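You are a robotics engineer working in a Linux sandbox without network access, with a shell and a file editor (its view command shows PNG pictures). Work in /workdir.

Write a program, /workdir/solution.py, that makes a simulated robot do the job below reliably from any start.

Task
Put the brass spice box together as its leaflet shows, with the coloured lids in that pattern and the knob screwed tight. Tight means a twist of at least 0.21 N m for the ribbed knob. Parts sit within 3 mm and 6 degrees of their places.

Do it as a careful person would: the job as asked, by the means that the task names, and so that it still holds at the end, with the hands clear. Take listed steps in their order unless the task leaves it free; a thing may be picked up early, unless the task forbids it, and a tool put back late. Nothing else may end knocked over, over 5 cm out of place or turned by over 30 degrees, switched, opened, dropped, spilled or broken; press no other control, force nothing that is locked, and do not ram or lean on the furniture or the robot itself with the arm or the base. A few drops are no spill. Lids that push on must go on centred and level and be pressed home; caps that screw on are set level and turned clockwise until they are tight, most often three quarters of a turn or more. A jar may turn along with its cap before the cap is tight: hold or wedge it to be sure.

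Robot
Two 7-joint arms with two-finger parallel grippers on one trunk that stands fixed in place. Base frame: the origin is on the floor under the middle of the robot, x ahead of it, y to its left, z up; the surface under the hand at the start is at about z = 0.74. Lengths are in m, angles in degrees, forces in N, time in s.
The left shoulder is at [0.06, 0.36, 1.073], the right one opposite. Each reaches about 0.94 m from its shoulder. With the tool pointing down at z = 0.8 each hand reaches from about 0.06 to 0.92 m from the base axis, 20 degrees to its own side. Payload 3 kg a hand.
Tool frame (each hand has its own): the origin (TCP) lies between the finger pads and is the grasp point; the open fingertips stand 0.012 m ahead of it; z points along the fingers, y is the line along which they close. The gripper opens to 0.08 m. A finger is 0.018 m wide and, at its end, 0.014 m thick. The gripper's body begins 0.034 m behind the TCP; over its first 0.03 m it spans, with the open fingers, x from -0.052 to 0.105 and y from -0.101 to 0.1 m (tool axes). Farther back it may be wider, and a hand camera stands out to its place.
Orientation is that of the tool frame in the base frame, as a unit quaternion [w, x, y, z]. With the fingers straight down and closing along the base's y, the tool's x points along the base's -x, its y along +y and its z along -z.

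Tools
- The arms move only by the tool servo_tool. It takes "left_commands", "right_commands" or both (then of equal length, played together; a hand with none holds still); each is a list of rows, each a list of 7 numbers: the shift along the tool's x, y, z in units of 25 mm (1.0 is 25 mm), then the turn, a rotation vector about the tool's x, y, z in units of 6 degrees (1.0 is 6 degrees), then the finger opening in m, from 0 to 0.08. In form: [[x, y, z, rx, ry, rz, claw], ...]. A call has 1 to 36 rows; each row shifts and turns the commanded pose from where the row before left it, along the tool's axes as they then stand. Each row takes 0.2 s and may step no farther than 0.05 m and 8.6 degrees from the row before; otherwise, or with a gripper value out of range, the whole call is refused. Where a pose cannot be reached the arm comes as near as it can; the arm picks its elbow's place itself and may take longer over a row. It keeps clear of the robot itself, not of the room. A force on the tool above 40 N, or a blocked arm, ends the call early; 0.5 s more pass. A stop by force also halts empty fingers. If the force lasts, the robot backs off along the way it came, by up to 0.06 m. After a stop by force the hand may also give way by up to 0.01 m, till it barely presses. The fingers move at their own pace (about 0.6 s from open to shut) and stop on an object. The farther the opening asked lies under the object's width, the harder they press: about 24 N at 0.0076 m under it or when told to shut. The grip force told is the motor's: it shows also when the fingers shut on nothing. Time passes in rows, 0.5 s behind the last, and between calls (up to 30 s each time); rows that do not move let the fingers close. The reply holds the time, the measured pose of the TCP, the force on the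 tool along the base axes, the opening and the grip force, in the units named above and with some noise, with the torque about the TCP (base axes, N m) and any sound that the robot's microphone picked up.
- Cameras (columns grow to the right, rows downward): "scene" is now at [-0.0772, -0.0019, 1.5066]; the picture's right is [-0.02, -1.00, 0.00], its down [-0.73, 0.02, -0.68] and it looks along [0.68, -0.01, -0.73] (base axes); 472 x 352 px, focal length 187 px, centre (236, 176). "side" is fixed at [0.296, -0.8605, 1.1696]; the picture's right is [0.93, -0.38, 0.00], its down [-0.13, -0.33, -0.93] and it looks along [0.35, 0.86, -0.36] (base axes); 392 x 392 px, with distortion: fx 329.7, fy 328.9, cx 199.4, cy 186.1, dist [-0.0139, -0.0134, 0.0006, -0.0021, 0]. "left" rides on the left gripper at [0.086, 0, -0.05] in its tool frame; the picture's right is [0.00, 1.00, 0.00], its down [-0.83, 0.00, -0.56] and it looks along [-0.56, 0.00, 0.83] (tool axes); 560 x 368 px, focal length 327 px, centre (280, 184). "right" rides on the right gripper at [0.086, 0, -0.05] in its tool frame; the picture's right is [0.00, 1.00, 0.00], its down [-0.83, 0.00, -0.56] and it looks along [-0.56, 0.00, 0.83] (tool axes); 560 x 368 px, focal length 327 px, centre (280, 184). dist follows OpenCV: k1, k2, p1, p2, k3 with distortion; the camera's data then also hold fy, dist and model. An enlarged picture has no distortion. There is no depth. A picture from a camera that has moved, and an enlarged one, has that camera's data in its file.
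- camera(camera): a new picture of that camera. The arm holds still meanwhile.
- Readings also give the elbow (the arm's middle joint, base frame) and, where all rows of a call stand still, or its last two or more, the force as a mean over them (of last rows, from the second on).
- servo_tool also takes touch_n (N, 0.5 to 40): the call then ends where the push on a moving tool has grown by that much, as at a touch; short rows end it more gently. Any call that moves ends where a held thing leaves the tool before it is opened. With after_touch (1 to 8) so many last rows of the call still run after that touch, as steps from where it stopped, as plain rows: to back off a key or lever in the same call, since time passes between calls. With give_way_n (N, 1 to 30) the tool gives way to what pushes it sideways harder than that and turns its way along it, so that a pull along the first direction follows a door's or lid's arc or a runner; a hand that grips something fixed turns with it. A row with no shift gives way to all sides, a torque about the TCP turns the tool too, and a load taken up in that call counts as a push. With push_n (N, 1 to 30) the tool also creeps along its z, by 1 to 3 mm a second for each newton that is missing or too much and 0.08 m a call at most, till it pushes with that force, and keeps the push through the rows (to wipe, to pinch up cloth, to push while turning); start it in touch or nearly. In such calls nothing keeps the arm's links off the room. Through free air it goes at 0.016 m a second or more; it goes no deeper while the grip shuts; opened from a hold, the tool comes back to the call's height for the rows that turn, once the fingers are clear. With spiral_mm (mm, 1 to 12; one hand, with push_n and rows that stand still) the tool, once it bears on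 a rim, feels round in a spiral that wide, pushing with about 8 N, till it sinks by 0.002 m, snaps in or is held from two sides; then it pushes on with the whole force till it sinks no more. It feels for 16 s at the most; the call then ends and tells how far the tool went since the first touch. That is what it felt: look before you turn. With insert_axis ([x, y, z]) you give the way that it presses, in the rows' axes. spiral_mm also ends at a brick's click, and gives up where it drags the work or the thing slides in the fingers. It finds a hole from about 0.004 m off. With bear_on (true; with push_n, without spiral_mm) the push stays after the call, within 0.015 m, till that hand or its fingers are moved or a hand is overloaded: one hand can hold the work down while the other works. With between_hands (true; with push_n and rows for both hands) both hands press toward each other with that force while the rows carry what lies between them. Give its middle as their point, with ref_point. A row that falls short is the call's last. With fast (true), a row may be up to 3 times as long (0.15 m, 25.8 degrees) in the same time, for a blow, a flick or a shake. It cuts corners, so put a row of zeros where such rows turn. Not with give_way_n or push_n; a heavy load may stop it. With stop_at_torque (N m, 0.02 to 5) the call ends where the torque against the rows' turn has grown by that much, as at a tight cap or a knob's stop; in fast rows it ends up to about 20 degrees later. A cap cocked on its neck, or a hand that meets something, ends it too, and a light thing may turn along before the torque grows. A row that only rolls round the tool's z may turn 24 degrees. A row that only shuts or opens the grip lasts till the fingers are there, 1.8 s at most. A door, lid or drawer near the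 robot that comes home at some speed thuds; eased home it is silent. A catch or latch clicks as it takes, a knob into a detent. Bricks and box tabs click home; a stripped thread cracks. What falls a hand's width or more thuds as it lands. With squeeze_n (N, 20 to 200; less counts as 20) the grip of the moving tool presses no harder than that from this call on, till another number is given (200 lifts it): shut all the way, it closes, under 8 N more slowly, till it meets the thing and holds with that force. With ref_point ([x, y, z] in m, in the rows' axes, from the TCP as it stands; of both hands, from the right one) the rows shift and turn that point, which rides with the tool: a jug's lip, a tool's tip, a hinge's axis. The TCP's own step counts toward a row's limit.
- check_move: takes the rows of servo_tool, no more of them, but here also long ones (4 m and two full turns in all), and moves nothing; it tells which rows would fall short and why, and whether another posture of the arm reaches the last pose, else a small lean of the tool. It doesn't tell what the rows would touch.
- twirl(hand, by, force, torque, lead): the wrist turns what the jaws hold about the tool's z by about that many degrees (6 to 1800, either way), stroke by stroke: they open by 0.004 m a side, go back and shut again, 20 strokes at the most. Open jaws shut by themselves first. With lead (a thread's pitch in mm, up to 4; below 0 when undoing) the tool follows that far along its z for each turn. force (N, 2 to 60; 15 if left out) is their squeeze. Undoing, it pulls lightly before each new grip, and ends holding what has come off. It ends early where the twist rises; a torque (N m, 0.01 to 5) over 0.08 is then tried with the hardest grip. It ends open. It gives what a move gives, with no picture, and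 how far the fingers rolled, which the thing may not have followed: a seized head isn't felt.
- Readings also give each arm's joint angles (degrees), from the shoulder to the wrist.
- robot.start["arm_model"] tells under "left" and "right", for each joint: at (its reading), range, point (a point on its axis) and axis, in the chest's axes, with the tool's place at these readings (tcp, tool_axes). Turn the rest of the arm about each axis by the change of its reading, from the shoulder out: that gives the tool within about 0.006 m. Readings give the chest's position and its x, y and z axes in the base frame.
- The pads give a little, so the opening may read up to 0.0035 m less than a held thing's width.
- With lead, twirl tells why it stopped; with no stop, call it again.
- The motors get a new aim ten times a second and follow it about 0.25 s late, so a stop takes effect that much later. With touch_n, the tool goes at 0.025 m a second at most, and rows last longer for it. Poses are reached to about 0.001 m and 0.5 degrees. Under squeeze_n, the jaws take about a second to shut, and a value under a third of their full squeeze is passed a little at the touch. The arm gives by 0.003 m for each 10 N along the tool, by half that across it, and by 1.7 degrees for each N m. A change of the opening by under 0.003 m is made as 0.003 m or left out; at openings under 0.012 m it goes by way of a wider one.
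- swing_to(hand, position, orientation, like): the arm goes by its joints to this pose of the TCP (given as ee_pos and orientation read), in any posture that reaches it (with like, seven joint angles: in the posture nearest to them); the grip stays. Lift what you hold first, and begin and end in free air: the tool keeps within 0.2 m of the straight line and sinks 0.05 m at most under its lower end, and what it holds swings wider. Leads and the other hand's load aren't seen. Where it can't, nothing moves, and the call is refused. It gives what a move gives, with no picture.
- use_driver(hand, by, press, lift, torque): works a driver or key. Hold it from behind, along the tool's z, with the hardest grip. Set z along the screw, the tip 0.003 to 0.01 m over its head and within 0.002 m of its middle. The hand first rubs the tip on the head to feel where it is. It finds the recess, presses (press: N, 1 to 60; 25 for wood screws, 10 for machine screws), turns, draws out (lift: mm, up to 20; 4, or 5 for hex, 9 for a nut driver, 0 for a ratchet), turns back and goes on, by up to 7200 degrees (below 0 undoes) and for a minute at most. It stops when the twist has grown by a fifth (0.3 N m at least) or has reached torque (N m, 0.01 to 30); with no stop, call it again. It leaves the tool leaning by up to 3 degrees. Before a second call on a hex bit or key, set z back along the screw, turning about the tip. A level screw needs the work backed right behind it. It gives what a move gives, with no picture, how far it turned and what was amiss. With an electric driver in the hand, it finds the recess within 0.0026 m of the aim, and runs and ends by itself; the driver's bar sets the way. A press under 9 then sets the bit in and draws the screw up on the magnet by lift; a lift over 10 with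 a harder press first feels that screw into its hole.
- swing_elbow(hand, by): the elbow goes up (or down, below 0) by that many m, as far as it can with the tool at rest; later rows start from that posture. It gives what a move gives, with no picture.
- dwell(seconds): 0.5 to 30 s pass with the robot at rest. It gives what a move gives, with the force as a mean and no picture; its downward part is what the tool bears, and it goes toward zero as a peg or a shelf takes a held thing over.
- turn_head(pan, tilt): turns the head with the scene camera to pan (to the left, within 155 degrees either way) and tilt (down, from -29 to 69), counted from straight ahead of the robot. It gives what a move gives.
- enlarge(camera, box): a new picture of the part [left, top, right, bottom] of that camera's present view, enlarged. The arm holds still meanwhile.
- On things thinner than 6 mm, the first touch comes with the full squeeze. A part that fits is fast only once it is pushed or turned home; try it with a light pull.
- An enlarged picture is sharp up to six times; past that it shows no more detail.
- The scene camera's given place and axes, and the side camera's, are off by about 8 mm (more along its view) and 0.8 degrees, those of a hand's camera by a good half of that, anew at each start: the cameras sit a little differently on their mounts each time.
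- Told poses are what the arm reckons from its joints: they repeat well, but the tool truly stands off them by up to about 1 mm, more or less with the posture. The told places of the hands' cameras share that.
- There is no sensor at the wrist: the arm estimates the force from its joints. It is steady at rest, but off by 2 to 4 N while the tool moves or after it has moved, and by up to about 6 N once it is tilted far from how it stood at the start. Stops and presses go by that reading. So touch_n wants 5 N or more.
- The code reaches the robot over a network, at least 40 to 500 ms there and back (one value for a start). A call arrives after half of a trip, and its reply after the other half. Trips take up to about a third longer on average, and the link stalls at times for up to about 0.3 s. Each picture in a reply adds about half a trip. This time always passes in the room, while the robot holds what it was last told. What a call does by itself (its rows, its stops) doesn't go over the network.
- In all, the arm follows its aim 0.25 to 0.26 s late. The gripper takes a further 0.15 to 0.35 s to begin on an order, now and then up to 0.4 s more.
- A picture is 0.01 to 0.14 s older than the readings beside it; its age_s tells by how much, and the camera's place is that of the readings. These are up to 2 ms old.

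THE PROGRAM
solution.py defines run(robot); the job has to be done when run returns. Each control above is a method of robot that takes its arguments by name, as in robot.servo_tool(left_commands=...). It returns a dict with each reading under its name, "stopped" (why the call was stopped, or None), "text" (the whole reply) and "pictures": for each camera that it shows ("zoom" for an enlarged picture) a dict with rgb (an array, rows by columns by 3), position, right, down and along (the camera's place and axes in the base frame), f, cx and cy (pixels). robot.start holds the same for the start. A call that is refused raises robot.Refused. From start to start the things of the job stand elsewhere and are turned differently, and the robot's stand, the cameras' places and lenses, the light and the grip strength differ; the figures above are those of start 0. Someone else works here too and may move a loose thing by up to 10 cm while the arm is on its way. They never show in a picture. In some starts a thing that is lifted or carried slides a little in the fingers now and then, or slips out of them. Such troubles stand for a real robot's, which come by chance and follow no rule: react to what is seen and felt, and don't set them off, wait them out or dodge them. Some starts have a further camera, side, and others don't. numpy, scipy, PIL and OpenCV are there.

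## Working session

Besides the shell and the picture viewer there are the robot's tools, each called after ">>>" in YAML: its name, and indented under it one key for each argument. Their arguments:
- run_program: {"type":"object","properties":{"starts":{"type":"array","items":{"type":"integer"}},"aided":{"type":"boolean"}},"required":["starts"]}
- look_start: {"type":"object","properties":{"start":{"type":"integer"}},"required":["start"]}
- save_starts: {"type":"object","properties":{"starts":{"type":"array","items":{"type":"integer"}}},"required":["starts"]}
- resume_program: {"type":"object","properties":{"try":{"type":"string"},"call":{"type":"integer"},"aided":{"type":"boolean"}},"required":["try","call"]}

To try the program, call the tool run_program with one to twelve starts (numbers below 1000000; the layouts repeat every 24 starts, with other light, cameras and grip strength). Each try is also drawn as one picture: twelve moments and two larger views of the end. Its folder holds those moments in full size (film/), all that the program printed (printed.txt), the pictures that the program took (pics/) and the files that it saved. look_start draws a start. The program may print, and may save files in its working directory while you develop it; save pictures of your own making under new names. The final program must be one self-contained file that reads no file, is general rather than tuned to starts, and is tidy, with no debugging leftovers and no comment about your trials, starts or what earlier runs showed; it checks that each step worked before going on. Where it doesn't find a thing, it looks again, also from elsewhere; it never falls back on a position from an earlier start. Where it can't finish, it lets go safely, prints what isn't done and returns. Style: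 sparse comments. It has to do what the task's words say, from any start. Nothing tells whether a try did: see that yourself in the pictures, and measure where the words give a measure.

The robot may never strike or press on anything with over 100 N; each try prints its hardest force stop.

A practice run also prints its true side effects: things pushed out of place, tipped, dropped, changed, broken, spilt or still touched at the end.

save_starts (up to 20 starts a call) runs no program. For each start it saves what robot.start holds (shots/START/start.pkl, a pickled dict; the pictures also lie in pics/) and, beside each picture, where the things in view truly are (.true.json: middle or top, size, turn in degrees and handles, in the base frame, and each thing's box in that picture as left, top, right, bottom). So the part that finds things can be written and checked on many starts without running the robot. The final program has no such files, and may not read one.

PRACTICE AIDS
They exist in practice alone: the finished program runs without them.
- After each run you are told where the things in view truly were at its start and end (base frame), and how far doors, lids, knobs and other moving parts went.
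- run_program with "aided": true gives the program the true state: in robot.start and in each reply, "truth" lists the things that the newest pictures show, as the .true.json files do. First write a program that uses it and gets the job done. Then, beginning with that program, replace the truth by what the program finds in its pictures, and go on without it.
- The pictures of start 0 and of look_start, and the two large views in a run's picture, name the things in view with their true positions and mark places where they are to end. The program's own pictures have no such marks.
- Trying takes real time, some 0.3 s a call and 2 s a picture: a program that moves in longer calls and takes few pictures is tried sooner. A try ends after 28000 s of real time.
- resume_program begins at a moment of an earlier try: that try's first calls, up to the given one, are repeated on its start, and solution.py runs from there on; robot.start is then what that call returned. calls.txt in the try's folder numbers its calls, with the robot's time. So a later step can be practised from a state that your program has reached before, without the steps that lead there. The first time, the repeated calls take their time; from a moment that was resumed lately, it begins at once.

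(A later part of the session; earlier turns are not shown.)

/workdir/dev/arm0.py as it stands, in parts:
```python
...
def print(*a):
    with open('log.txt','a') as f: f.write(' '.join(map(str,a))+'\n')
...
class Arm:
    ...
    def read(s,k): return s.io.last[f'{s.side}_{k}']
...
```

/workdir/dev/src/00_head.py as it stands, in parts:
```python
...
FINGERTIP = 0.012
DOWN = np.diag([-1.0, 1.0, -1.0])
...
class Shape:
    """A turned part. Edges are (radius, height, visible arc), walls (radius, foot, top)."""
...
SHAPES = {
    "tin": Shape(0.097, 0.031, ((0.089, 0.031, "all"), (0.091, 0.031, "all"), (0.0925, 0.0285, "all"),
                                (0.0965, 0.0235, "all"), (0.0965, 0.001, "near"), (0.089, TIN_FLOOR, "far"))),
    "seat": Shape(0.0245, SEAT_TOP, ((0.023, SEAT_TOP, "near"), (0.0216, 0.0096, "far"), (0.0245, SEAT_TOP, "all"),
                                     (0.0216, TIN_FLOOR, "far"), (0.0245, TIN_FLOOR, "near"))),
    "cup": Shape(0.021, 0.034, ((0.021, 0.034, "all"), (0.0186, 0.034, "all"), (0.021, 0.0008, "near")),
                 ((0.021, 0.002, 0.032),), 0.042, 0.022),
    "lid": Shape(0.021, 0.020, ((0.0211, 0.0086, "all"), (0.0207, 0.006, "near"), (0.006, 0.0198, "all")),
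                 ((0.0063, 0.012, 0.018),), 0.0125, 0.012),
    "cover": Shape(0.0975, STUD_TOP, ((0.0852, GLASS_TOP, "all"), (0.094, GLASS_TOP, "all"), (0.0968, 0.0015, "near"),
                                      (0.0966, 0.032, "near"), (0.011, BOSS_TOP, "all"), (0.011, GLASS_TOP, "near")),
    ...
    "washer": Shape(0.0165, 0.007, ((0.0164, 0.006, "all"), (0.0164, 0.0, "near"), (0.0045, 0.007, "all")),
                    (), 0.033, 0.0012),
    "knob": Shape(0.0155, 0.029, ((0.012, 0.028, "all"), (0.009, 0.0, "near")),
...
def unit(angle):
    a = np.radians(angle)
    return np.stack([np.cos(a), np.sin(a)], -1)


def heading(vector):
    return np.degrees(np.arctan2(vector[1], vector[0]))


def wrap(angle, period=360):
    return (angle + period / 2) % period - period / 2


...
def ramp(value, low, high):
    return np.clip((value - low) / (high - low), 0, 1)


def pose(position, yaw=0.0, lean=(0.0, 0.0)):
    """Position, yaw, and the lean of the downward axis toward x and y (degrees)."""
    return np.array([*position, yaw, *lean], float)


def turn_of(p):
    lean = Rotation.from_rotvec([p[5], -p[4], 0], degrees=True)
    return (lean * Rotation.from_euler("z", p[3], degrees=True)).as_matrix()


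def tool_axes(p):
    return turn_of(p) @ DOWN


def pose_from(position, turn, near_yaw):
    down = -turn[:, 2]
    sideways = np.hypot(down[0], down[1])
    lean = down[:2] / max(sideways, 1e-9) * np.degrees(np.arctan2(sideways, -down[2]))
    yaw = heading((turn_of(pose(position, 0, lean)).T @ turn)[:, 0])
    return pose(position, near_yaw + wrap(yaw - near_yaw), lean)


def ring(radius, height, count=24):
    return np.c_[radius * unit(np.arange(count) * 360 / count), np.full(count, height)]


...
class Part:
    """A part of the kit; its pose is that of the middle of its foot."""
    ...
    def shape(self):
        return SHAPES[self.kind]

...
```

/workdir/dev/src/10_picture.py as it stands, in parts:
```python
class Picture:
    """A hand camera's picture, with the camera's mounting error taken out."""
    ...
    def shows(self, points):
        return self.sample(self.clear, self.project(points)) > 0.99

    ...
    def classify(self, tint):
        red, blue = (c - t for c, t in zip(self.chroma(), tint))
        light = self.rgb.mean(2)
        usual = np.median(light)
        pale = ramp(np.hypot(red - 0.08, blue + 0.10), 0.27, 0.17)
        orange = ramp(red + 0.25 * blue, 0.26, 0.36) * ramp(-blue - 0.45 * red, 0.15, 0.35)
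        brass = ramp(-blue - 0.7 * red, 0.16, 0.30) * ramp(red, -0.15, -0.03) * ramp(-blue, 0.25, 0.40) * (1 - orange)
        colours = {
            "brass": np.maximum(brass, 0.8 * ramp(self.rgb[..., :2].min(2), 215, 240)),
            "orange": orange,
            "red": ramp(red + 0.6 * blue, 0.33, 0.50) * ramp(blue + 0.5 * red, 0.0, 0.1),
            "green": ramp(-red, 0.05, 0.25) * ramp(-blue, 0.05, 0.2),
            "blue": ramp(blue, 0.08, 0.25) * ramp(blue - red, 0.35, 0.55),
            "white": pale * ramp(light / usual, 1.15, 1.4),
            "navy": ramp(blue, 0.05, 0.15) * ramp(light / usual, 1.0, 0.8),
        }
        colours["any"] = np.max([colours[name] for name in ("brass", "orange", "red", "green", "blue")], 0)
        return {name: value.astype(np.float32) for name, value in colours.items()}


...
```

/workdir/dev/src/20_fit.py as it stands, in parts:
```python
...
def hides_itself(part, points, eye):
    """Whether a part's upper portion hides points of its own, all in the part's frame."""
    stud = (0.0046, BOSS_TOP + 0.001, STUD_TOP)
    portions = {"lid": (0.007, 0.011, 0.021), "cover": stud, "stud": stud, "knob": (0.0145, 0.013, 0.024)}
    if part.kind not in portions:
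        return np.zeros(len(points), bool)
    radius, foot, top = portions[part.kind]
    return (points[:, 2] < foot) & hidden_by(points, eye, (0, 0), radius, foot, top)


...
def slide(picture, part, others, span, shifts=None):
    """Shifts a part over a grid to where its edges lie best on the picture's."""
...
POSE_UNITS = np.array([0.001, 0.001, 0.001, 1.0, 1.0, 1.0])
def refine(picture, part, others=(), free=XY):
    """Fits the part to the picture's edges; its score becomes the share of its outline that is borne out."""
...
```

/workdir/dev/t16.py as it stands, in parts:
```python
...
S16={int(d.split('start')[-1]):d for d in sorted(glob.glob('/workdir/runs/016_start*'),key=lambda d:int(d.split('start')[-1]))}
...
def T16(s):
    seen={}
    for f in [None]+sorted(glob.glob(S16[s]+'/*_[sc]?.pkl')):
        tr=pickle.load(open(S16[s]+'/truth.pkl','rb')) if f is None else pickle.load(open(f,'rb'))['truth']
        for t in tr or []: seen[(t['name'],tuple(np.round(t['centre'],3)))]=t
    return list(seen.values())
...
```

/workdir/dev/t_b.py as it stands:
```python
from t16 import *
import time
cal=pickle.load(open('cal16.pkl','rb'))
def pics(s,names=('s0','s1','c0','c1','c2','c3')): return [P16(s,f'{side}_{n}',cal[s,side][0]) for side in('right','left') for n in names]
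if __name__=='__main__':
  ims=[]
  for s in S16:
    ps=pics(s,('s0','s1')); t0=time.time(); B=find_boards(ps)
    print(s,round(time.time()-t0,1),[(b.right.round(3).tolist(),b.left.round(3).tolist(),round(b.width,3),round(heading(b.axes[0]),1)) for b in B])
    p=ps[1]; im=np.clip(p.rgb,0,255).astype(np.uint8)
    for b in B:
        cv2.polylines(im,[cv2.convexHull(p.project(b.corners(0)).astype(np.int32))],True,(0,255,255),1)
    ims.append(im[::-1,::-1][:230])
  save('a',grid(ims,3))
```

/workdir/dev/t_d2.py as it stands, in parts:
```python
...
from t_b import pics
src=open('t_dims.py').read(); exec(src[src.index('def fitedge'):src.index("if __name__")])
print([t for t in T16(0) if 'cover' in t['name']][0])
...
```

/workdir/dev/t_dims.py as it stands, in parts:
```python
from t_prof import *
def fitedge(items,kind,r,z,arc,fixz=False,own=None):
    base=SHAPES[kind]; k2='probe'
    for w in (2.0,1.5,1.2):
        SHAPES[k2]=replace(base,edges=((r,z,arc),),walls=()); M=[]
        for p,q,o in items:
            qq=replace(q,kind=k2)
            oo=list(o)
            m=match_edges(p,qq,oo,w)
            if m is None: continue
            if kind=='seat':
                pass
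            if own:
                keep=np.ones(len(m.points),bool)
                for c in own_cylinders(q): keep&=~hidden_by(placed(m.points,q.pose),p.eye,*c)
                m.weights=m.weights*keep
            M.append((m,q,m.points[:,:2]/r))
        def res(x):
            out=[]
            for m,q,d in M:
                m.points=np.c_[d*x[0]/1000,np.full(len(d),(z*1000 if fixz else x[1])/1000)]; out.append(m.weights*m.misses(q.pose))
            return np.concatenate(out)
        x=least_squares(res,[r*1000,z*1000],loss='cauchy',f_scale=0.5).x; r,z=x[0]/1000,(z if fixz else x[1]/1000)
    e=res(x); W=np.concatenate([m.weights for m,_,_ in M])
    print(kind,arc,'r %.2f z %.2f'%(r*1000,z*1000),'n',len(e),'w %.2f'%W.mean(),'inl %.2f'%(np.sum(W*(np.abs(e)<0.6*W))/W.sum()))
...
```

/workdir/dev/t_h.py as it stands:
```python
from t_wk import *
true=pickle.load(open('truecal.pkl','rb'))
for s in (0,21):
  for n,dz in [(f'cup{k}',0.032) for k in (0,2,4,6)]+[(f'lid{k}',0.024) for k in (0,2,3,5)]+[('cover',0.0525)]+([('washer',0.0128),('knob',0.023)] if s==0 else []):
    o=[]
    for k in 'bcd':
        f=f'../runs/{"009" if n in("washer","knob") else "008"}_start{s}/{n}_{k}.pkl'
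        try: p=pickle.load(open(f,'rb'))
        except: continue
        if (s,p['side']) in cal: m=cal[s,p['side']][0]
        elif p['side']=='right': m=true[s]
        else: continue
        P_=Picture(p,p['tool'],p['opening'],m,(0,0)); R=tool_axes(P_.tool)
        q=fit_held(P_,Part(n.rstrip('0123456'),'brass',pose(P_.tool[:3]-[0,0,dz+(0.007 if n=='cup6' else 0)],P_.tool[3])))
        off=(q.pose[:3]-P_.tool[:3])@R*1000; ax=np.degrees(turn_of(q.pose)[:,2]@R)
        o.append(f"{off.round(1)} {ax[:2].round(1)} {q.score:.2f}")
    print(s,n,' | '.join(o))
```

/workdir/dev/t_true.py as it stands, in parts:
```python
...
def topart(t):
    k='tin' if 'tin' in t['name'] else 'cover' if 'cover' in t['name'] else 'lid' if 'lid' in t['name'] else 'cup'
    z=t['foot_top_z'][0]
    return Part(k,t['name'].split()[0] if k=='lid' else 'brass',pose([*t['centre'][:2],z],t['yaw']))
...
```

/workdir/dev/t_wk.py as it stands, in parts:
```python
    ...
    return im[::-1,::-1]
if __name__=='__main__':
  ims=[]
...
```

View /workdir/view/a.png

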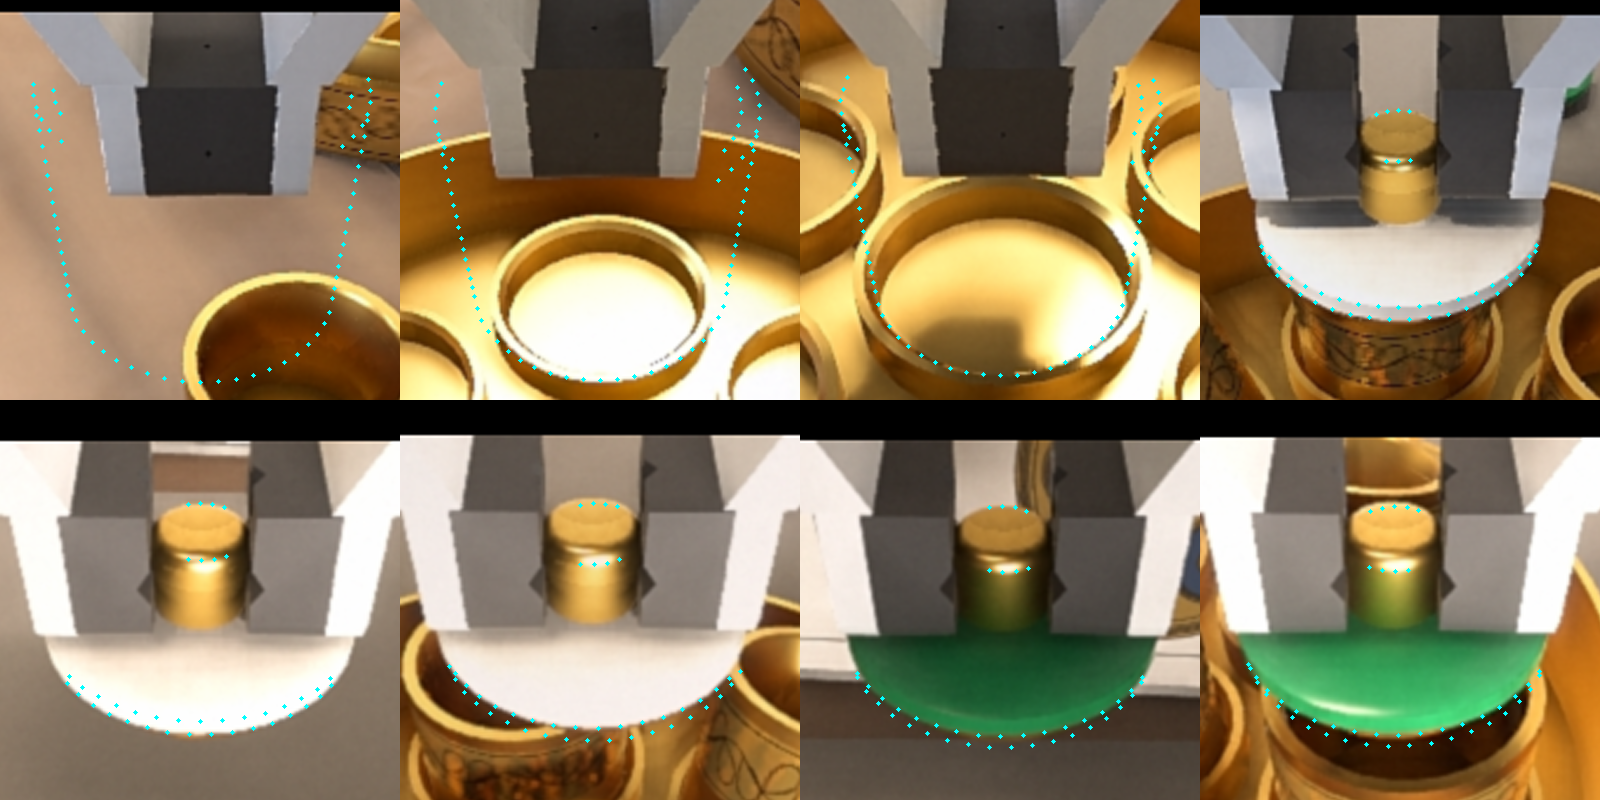

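```bash
cd /workdir/dev && python - <<'EOF'
s=open('src/00_head.py').read()
old=s[s.index('    "lid": Shape('):s.index('    "cover": Shape(')]
new='''    "lid": Shape(0.021, 0.020, ((0.0211, 0.0086, "far"), (0.0209, 0.006, "near"), (0.0056, 0.0198, "far"),
                                (0.006, 0.011, "near")), ((0.0063, 0.012, 0.018),), 0.0125, 0.012),
'''
s=s.replace(old,new)
open('src/00_head.py','w').write(s)
s=open('src/20_fit.py').read()
s=s.replace('"lid": (0.007, 0.011, 0.021)','"lid": (0.007, 0.0105, 0.021)')
open('src/20_fit.py','w').write(s)
EOF
cat > t_d3.py <<'EOF'
from t_wk import *
from t_b import pics
src=open('t_dims.py').read(); exec(src[src.index('def fitedge'):src.index("if __name__")])
items=[]
for s in S16:
    Q=[topart(t) for t in T16(s) if 'lid' in t['name']]
    for p in pics(s):
      for q in Q:
        if p.shows(q.pose[:3]+ring(0.024,0.01)).all() and np.linalg.norm(p.eye-q.pose[:3])<0.3: items.append((p,refine(p,slide(p,q,(),0.003)),[]))
print(len(items),np.mean([i[1].score for i in items]))
for e in SHAPES['lid'].edges: fitedge(items,'lid',*e)
EOF
python t_d3.py; python t_h.py | grep lid
```

```text
23 0.7253913723904154
lid far r 20.89 z 8.84 n 601 w 0.91 inl 0.97
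lid near r 20.47 z 5.63 n 497 w 0.65 inl 0.80
lid far r 5.93 z 19.65 n 276 w 0.97 inl 0.90
lid near r 5.90 z 9.96 n 132 w 0.98 inl 0.96
0 lid0 [-1.5  0.6 22. ] [0.5 0.4] 0.84 | [-1.7  0.8 22.7] [-0.1  0.4] 0.85 | [-1.7  0.3 22.4] [0.7 0.3] 0.80
0 lid2 [-0.9  1.1 22.4] [-0.7 -0.5] 0.86 | [-1.2  0.2 22.5] [-0.2  0.2] 0.83 | [-1.1  0.5 22.8] [-0.1  0.1] 0.81
0 lid3 [-0.5  0.9 22.3] [-0.1 -0.3] 0.87 | [-0.4  0.9 22.9] [ 0.9 -0.3] 0.85 | [-1.3  0.7 23.2] [ 3.3 -0.3] 0.83
0 lid5 [-1.2  0.7 22.1] [-0.1  0.4] 0.86 | [-1.3  0.9 22.6] [ 0.  -0.6] 0.80 | [-2.2  0.4 23. ] [4.1 0.1] 0.85
21 lid0 [-0.4  0.  24.9] [-0.5 -0.5] 0.82 | [-0.5 -0.3 25.9] [-0.8 -0.5] 0.86 | [-0.1 -0.2 25.3] [-0.4 -0.1] 0.86
21 lid2 
21 lid3 [-1.   0.1 23.9] [ 2.2 -0.3] 0.83 | [-0.7 -0.4 25.4] [-0.2  0.4] 0.83 | [-1.4 -0.3 25.8] [1.4 0.3] 0.83
21 lid5 [-1.2 -0.6 25.1] [0.2 1.1] 0.87 | [-1.  -0.4 25.4] [-1.1  0.2] 0.87 | [-1.4 -0.3 25.9] [-0.6 -0.1] 0.83
```

```bash
cd /workdir/dev && python - <<'EOF'
s=open('src/00_head.py').read()
s=s.replace('''((0.0211, 0.0086, "far"), (0.0209, 0.006, "near"), (0.0056, 0.0198, "far"),
                                (0.006, 0.011, "near"))''','''((0.0209, 0.0088, "far"), (0.0207, 0.0058, "near"), (0.0059, 0.0197, "far"),
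                                (0.0059, 0.010, "near"))''').replace("0.033, 0.0012)","0.033, 0.002)").replace("0.042, 0.022)","0.042, 0.021)")
open('src/00_head.py','w').write(s)
s=open('src/20_fit.py').read()
s=s.replace('"lid": (0.007, 0.0105, 0.021)','"lid": (0.007, 0.0095, 0.021)')
open('src/20_fit.py','w').write(s)
s=open('src/10_picture.py').read()
s=s.replace('ramp(blue, 0.05, 0.15) * ramp(light / usual, 1.0, 0.8)','ramp(blue, 0.03, 0.12)')
open('src/10_picture.py','w').write(s)
EOF
cat > src/50_arm.py <<'EOF'
class Mishap(Exception):
    """Something did not go as planned."""


def path_through(poses, step, turn=8.4):
    path = [poses[0]]
    for goal in poses[1:]:
        change = goal - path[-1]
        count = int(max(np.linalg.norm(change[:3]) / step, (abs(change[3]) + np.hypot(*change[4:])) / turn)) + 1
        path += list(path[-1] + change * np.arange(1, count + 1)[:, None] / count)
    return path


def shifted(p, shift):
    return p + np.r_[shift, np.zeros(6 - len(shift))]


def raised(p, height):
    return shifted(p, (0, 0, height))


class Arm:
    FLANGE, WRIST_OFFSET, STRETCH = 0.207, 0.088, 0.7194
    ROLL_RANGE = (-209, 119)

    def __init__(self, robot, side, readings):
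        self.robot, self.side, self.readings = robot, side, readings
        self.sign = 1 if side == "left" else -1
        self.shoulder = np.array([0.06, 0.36 * self.sign, 1.073])
        self.claw = min(self.read("opening"), 0.08)
        self.mount, self.tint = np.zeros(6), None
        self.grip = None

    def read(self, name):
        return self.readings[f"{self.side}_{name}"]

    def call(self, name, **arguments):
        try:
            reply = getattr(self.robot, name)(**arguments)
        except self.robot.Refused as refusal:
            self.readings.update(self.robot.dwell(seconds=0.5))
            raise Mishap(f"the robot refused a call: {refusal}") from refusal
        self.readings.update(reply)
        return reply

    @property
    def pose(self):
        w, x, y, z = self.read("orientation")
        position = np.array(self.read("ee_pos"))
        near_yaw = self.bearing(position) + self.sign * self.read("joint angles")[6]
        return pose_from(position, Rotation.from_quat([x, y, z, w]).as_matrix() @ DOWN, near_yaw)

    def bearing(self, p):
        return heading(p[:2] - self.shoulder[:2])

    def slack(self, p):
        """How much farther the arm could stretch from this pose."""
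        along = tool_axes(p)[:, 2]
        line = p[:3] - self.FLANGE * along - self.shoulder
        ahead = line @ along
        return self.STRETCH - np.hypot(ahead, np.linalg.norm(line - ahead * along) - self.WRIST_OFFSET)

    def roll(self, p):
        """About where the last joint stands at this pose."""
        outward = (p[:3] - self.shoulder) @ turn_of(p)
        plain = p[3] - self.bearing(p)
        return self.sign * (plain + wrap(-heading(outward) - plain))

    def reaches(self, p, slack=0.01, spare_roll=15):
        low, high = self.ROLL_RANGE
        return self.slack(p) > slack and low + spare_roll < self.roll(p) < high - spare_roll

    def rows(self, path):
        rows = []
        for start, end in zip(path, path[1:]):
            axes = tool_axes(start)
            turn = Rotation.from_matrix(axes.T @ tool_axes(end)).as_rotvec(degrees=True)
            rows.append(np.r_[(end - start)[:3] @ axes / 0.025, turn / 6, self.claw].tolist())
        return rows

    def play(self, rows, **options):
        """Returns why the arm stopped, if it did."""
        for first in range(0, len(rows), 36):
            stopped = self.call("servo_tool", **{f"{self.side}_commands": rows[first:first + 36]}, **options)["stopped"]
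            if stopped:
                return stopped
        return None

    def move(self, *poses, step=0.04, **options):
        return self.play(self.rows(path_through([self.pose, *poses, poses[-1]], step)), **options)

    def go(self, *poses, step=0.04):
        stopped = self.move(*poses, step=step)
        if stopped or self.miss(poses[-1]) > 0.012:
            raise Mishap(f"the {self.side} arm fell short: {stopped}")

    def miss(self, goal):
        """The distance to a pose, with a degree counted as a millimetre."""
        return np.linalg.norm((goal - self.pose) / POSE_UNITS) / 1000

    def settle(self, goal, within=0.0005):
        for _ in range(3):
            if self.miss(goal) > within:
                self.go(goal, step=0.015)

    def feel(self, goal, force=7):
        """Moves slowly to the goal or to a touch, and returns how far it stays off."""
        for touch in (force, force + 3):
            if not self.move(goal, step=0.004, touch_n=touch) or np.linalg.norm((goal - self.pose)[:3]) < 0.002:
                break
        return np.linalg.norm((goal - self.pose)[:3])

    def set_claw(self, opening, **options):
        self.claw = opening
        self.play([[0.0] * 6 + [opening]] * 2, **options)

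    def look(self):
        shot = self.call("camera", camera=self.side)["pictures"][self.side]
        return Picture(shot, self.pose, self.read("opening"), self.mount, self.tint)


EOF
cat > mk.sh <<'EOF'
#!/bin/bash
# usage: mk.sh extra-files...   (builds solution.py)
cd /workdir/dev; cat src/*.py "$@" > ../solution.py; python -c "import ast;ast.parse(open('../solution.py').read())"
EOF
chmod +x mk.sh
cat > e9.py <<'EOF'
def grasp_pose(part, yaw, lean=(0, 0), aside=0.0):
    p = pose((0, 0, 0), yaw, lean)
    axes = tool_axes(p)
    contact = axes @ [0.006 * np.clip(-4 * axes[2, 0], -1, 1), aside, FINGERTIP]
    drop = 0.009 * abs(axes[2, 0]) - FINGERTIP * axes[2, 2]
    p[:3] = part.pose[:3] + [-contact[0], -contact[1], part.shape.grip_height + drop]
    return p
def run(robot):
    f=open('log.txt','w'); rd=dict(robot.start); R=Arm(robot,'right',rd)
    q=Part('lid','red',pose([0.942,-0.275,0.74])); az=R.bearing(q.pose)
    R.go(pose([0.7,-0.3,0.95]))
    first=True
    for t,d,fl,aside in [(48,0,180,0),(54,0,180,0),(54,10,180,0),(54,20,180,0),(54,30,180,0),(54,30,-180,0),(54,40,-180,0),(57,45,-180,0.015),(57,45,-180,-0.015),(50,50,-180,0)]:
        g=grasp_pose(q,az+d+fl,t*unit(az+d),aside)
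        path=path_through([R.pose,shifted(g,(-0.15,0,0.12)),raised(g,0.06),g],0.1,25)
        r=robot.check_move(right_commands=R.rows(path))
        print(t,d,fl,aside,'slack %.1f roll %.0f'%(R.slack(g)*1000,R.roll(g)),len(path),r['text'][:700],file=f)
        if first: print({k:v for k,v in r.items() if k!='text'},file=f); first=False
    f.close()
EOF
./mk.sh e9.py
```

```text
(no output)
```

>>> run_program:
  starts: [0]
  aided: true

```text
start 0: the program ran to its end; ended at 4 s after 11 calls; force stops 0; side effects: none; picture: runs/017_start0/film.png
truly, at the start (base frame, m): round spice tin middle [0.485, -0.001, 0.755], turned 14.0 degrees; spice cup middle [0.741, 0.031, 0.757], turned -170.0 degrees; spice cup middle [0.546, -0.264, 0.757], turned 83.0 degrees; spice cup middle [0.611, -0.266, 0.757], turned 71.0 degrees; spice cup middle [0.602, -0.175, 0.757], turned 74.0 degrees; spice cup middle [0.637, -0.343, 0.757], turned 154.0 degrees; spice cup middle [0.376, -0.217, 0.757], turned 130.0 degrees; spice cup middle [0.815, -0.278, 0.757], turned 46.0 degrees; white cup lid middle [0.653, 0.027, 0.75], turned 79.0 degrees; red cup lid middle [0.396, -0.301, 0.75], turned -120.0 degrees; green cup lid middle [0.759, -0.072, 0.75], turned 61.0 degrees; blue cup lid middle [0.717, -0.259, 0.75], turned 178.0 degrees; red cup lid middle [0.942, -0.275, 0.75], turned -29.0 degrees; green cup lid middle [0.765, -0.349, 0.75], turned -14.0 degrees; blue cup lid middle [0.676, -0.058, 0.75], turned -164.0 degrees; glazed cover middle [0.598, 0.251, 0.773], turned -89.0 degrees
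truly, at the end (base frame, m): round spice tin middle [0.485, -0.001, 0.755], turned 14.0 degrees; spice cup middle [0.741, 0.031, 0.757], turned -170.0 degrees; spice cup middle [0.546, -0.264, 0.757], turned 83.0 degrees; spice cup middle [0.611, -0.266, 0.757], turned 71.0 degrees; spice cup middle [0.602, -0.175, 0.757], turned 74.0 degrees; spice cup middle [0.637, -0.343, 0.757], turned 154.0 degrees; spice cup middle [0.376, -0.217, 0.757], turned 130.0 degrees; spice cup middle [0.815, -0.278, 0.757], turned 46.0 degrees; white cup lid middle [0.653, 0.027, 0.75], turned 79.0 degrees; red cup lid middle [0.396, -0.301, 0.75], turned -120.0 degrees; green cup lid middle [0.759, -0.072, 0.75], turned 61.0 degrees; blue cup lid middle [0.717, -0.259, 0.75], turned 178.0 degrees; red cup lid middle [0.942, -0.275, 0.75], turned -29.0 degrees; green cup lid middle [0.765, -0.349, 0.75], turned -14.0 degrees; blue cup lid middle [0.676, -0.058, 0.75], turned -164.0 degrees; glazed cover middle [0.598, 0.251, 0.773], turned -89.0 degrees
```

```bash
cd /workdir; cat runs/017_start0/log.txt | cut -c1-400 | head -60; wc -l dev/src/*; cat dev/mk.sh
```

```text
48 0 180 0 slack 11.4 roll -180 14 every row is in reach
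{'stopped': None, 'every row is in reach': '', 'truth': [{'name': 'round spice tin', 'centre': [0.485, -0.001, 0.755], 'size': [0.194, 0.194, 0.031], 'yaw': 14.0, 'tilt': 0, 'foot_top_z': [0.74, 0.771]}, {'name': 'spice cup', 'centre': [0.741, 0.031, 0.757], 'size': [0.042, 0.042, 0.034], 'yaw': -170.0, 'tilt': 0, 'foot_top_z': [0.74, 0.774]}, {'name': 'spice cup', 'centre': [0.546, -0.264, 0.757]
54 0 180 0 slack 10.8 roll -180 14 every row is in reach
54 10 180 0 slack 11.7 roll -211 14 every row is in reach
54 20 180 0 slack 12.1 roll -232 15 every row is in reach
54 30 180 0 slack 8.6 roll -246 15 right hand would fall short: row 13, 14 (row 13: joint 2, 7 at its end (1 is at the shoulder); short by 0.005 m and 0.0 degrees; another posture of the arm reaches the last pose)
54 30 -180 0 slack 8.6 roll 114 12 every row is in reach
54 40 -180 0 slack -0.3 roll 104 12 every row is in reach
57 45 -180 0.015 slack 5.3 roll 97 12 every row is in reach
57 45 -180 -0.015 slack -17.0 roll 97 12 right hand would fall short: row 10, 11 (row 10: the arm is stretched; short by 0.004 m and 0.0 degrees; no clear posture reaches the last pose from here)
50 50 -180 0 slack -16.5 roll 101 11 right hand would fall short: row 9, 10 (row 9: the arm is stretched; short by 0.005 m and 0.0 degrees; no clear posture reaches the last pose from here)
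  138 dev/src/00_head.py
   93 dev/src/10_picture.py
  174 dev/src/20_fit.py
  124 dev/src/30_find.py
   46 dev/src/40_calibrate.py
   47 dev/src/45_clear.py
  121 dev/src/50_arm.py
  743 total
#!/bin/bash
# usage: mk.sh extra-files...   (builds solution.py)
cd /workdir/dev; cat src/*.py "$@" > ../solution.py; python -c "import ast;ast.parse(open('../solution.py').read())"
```

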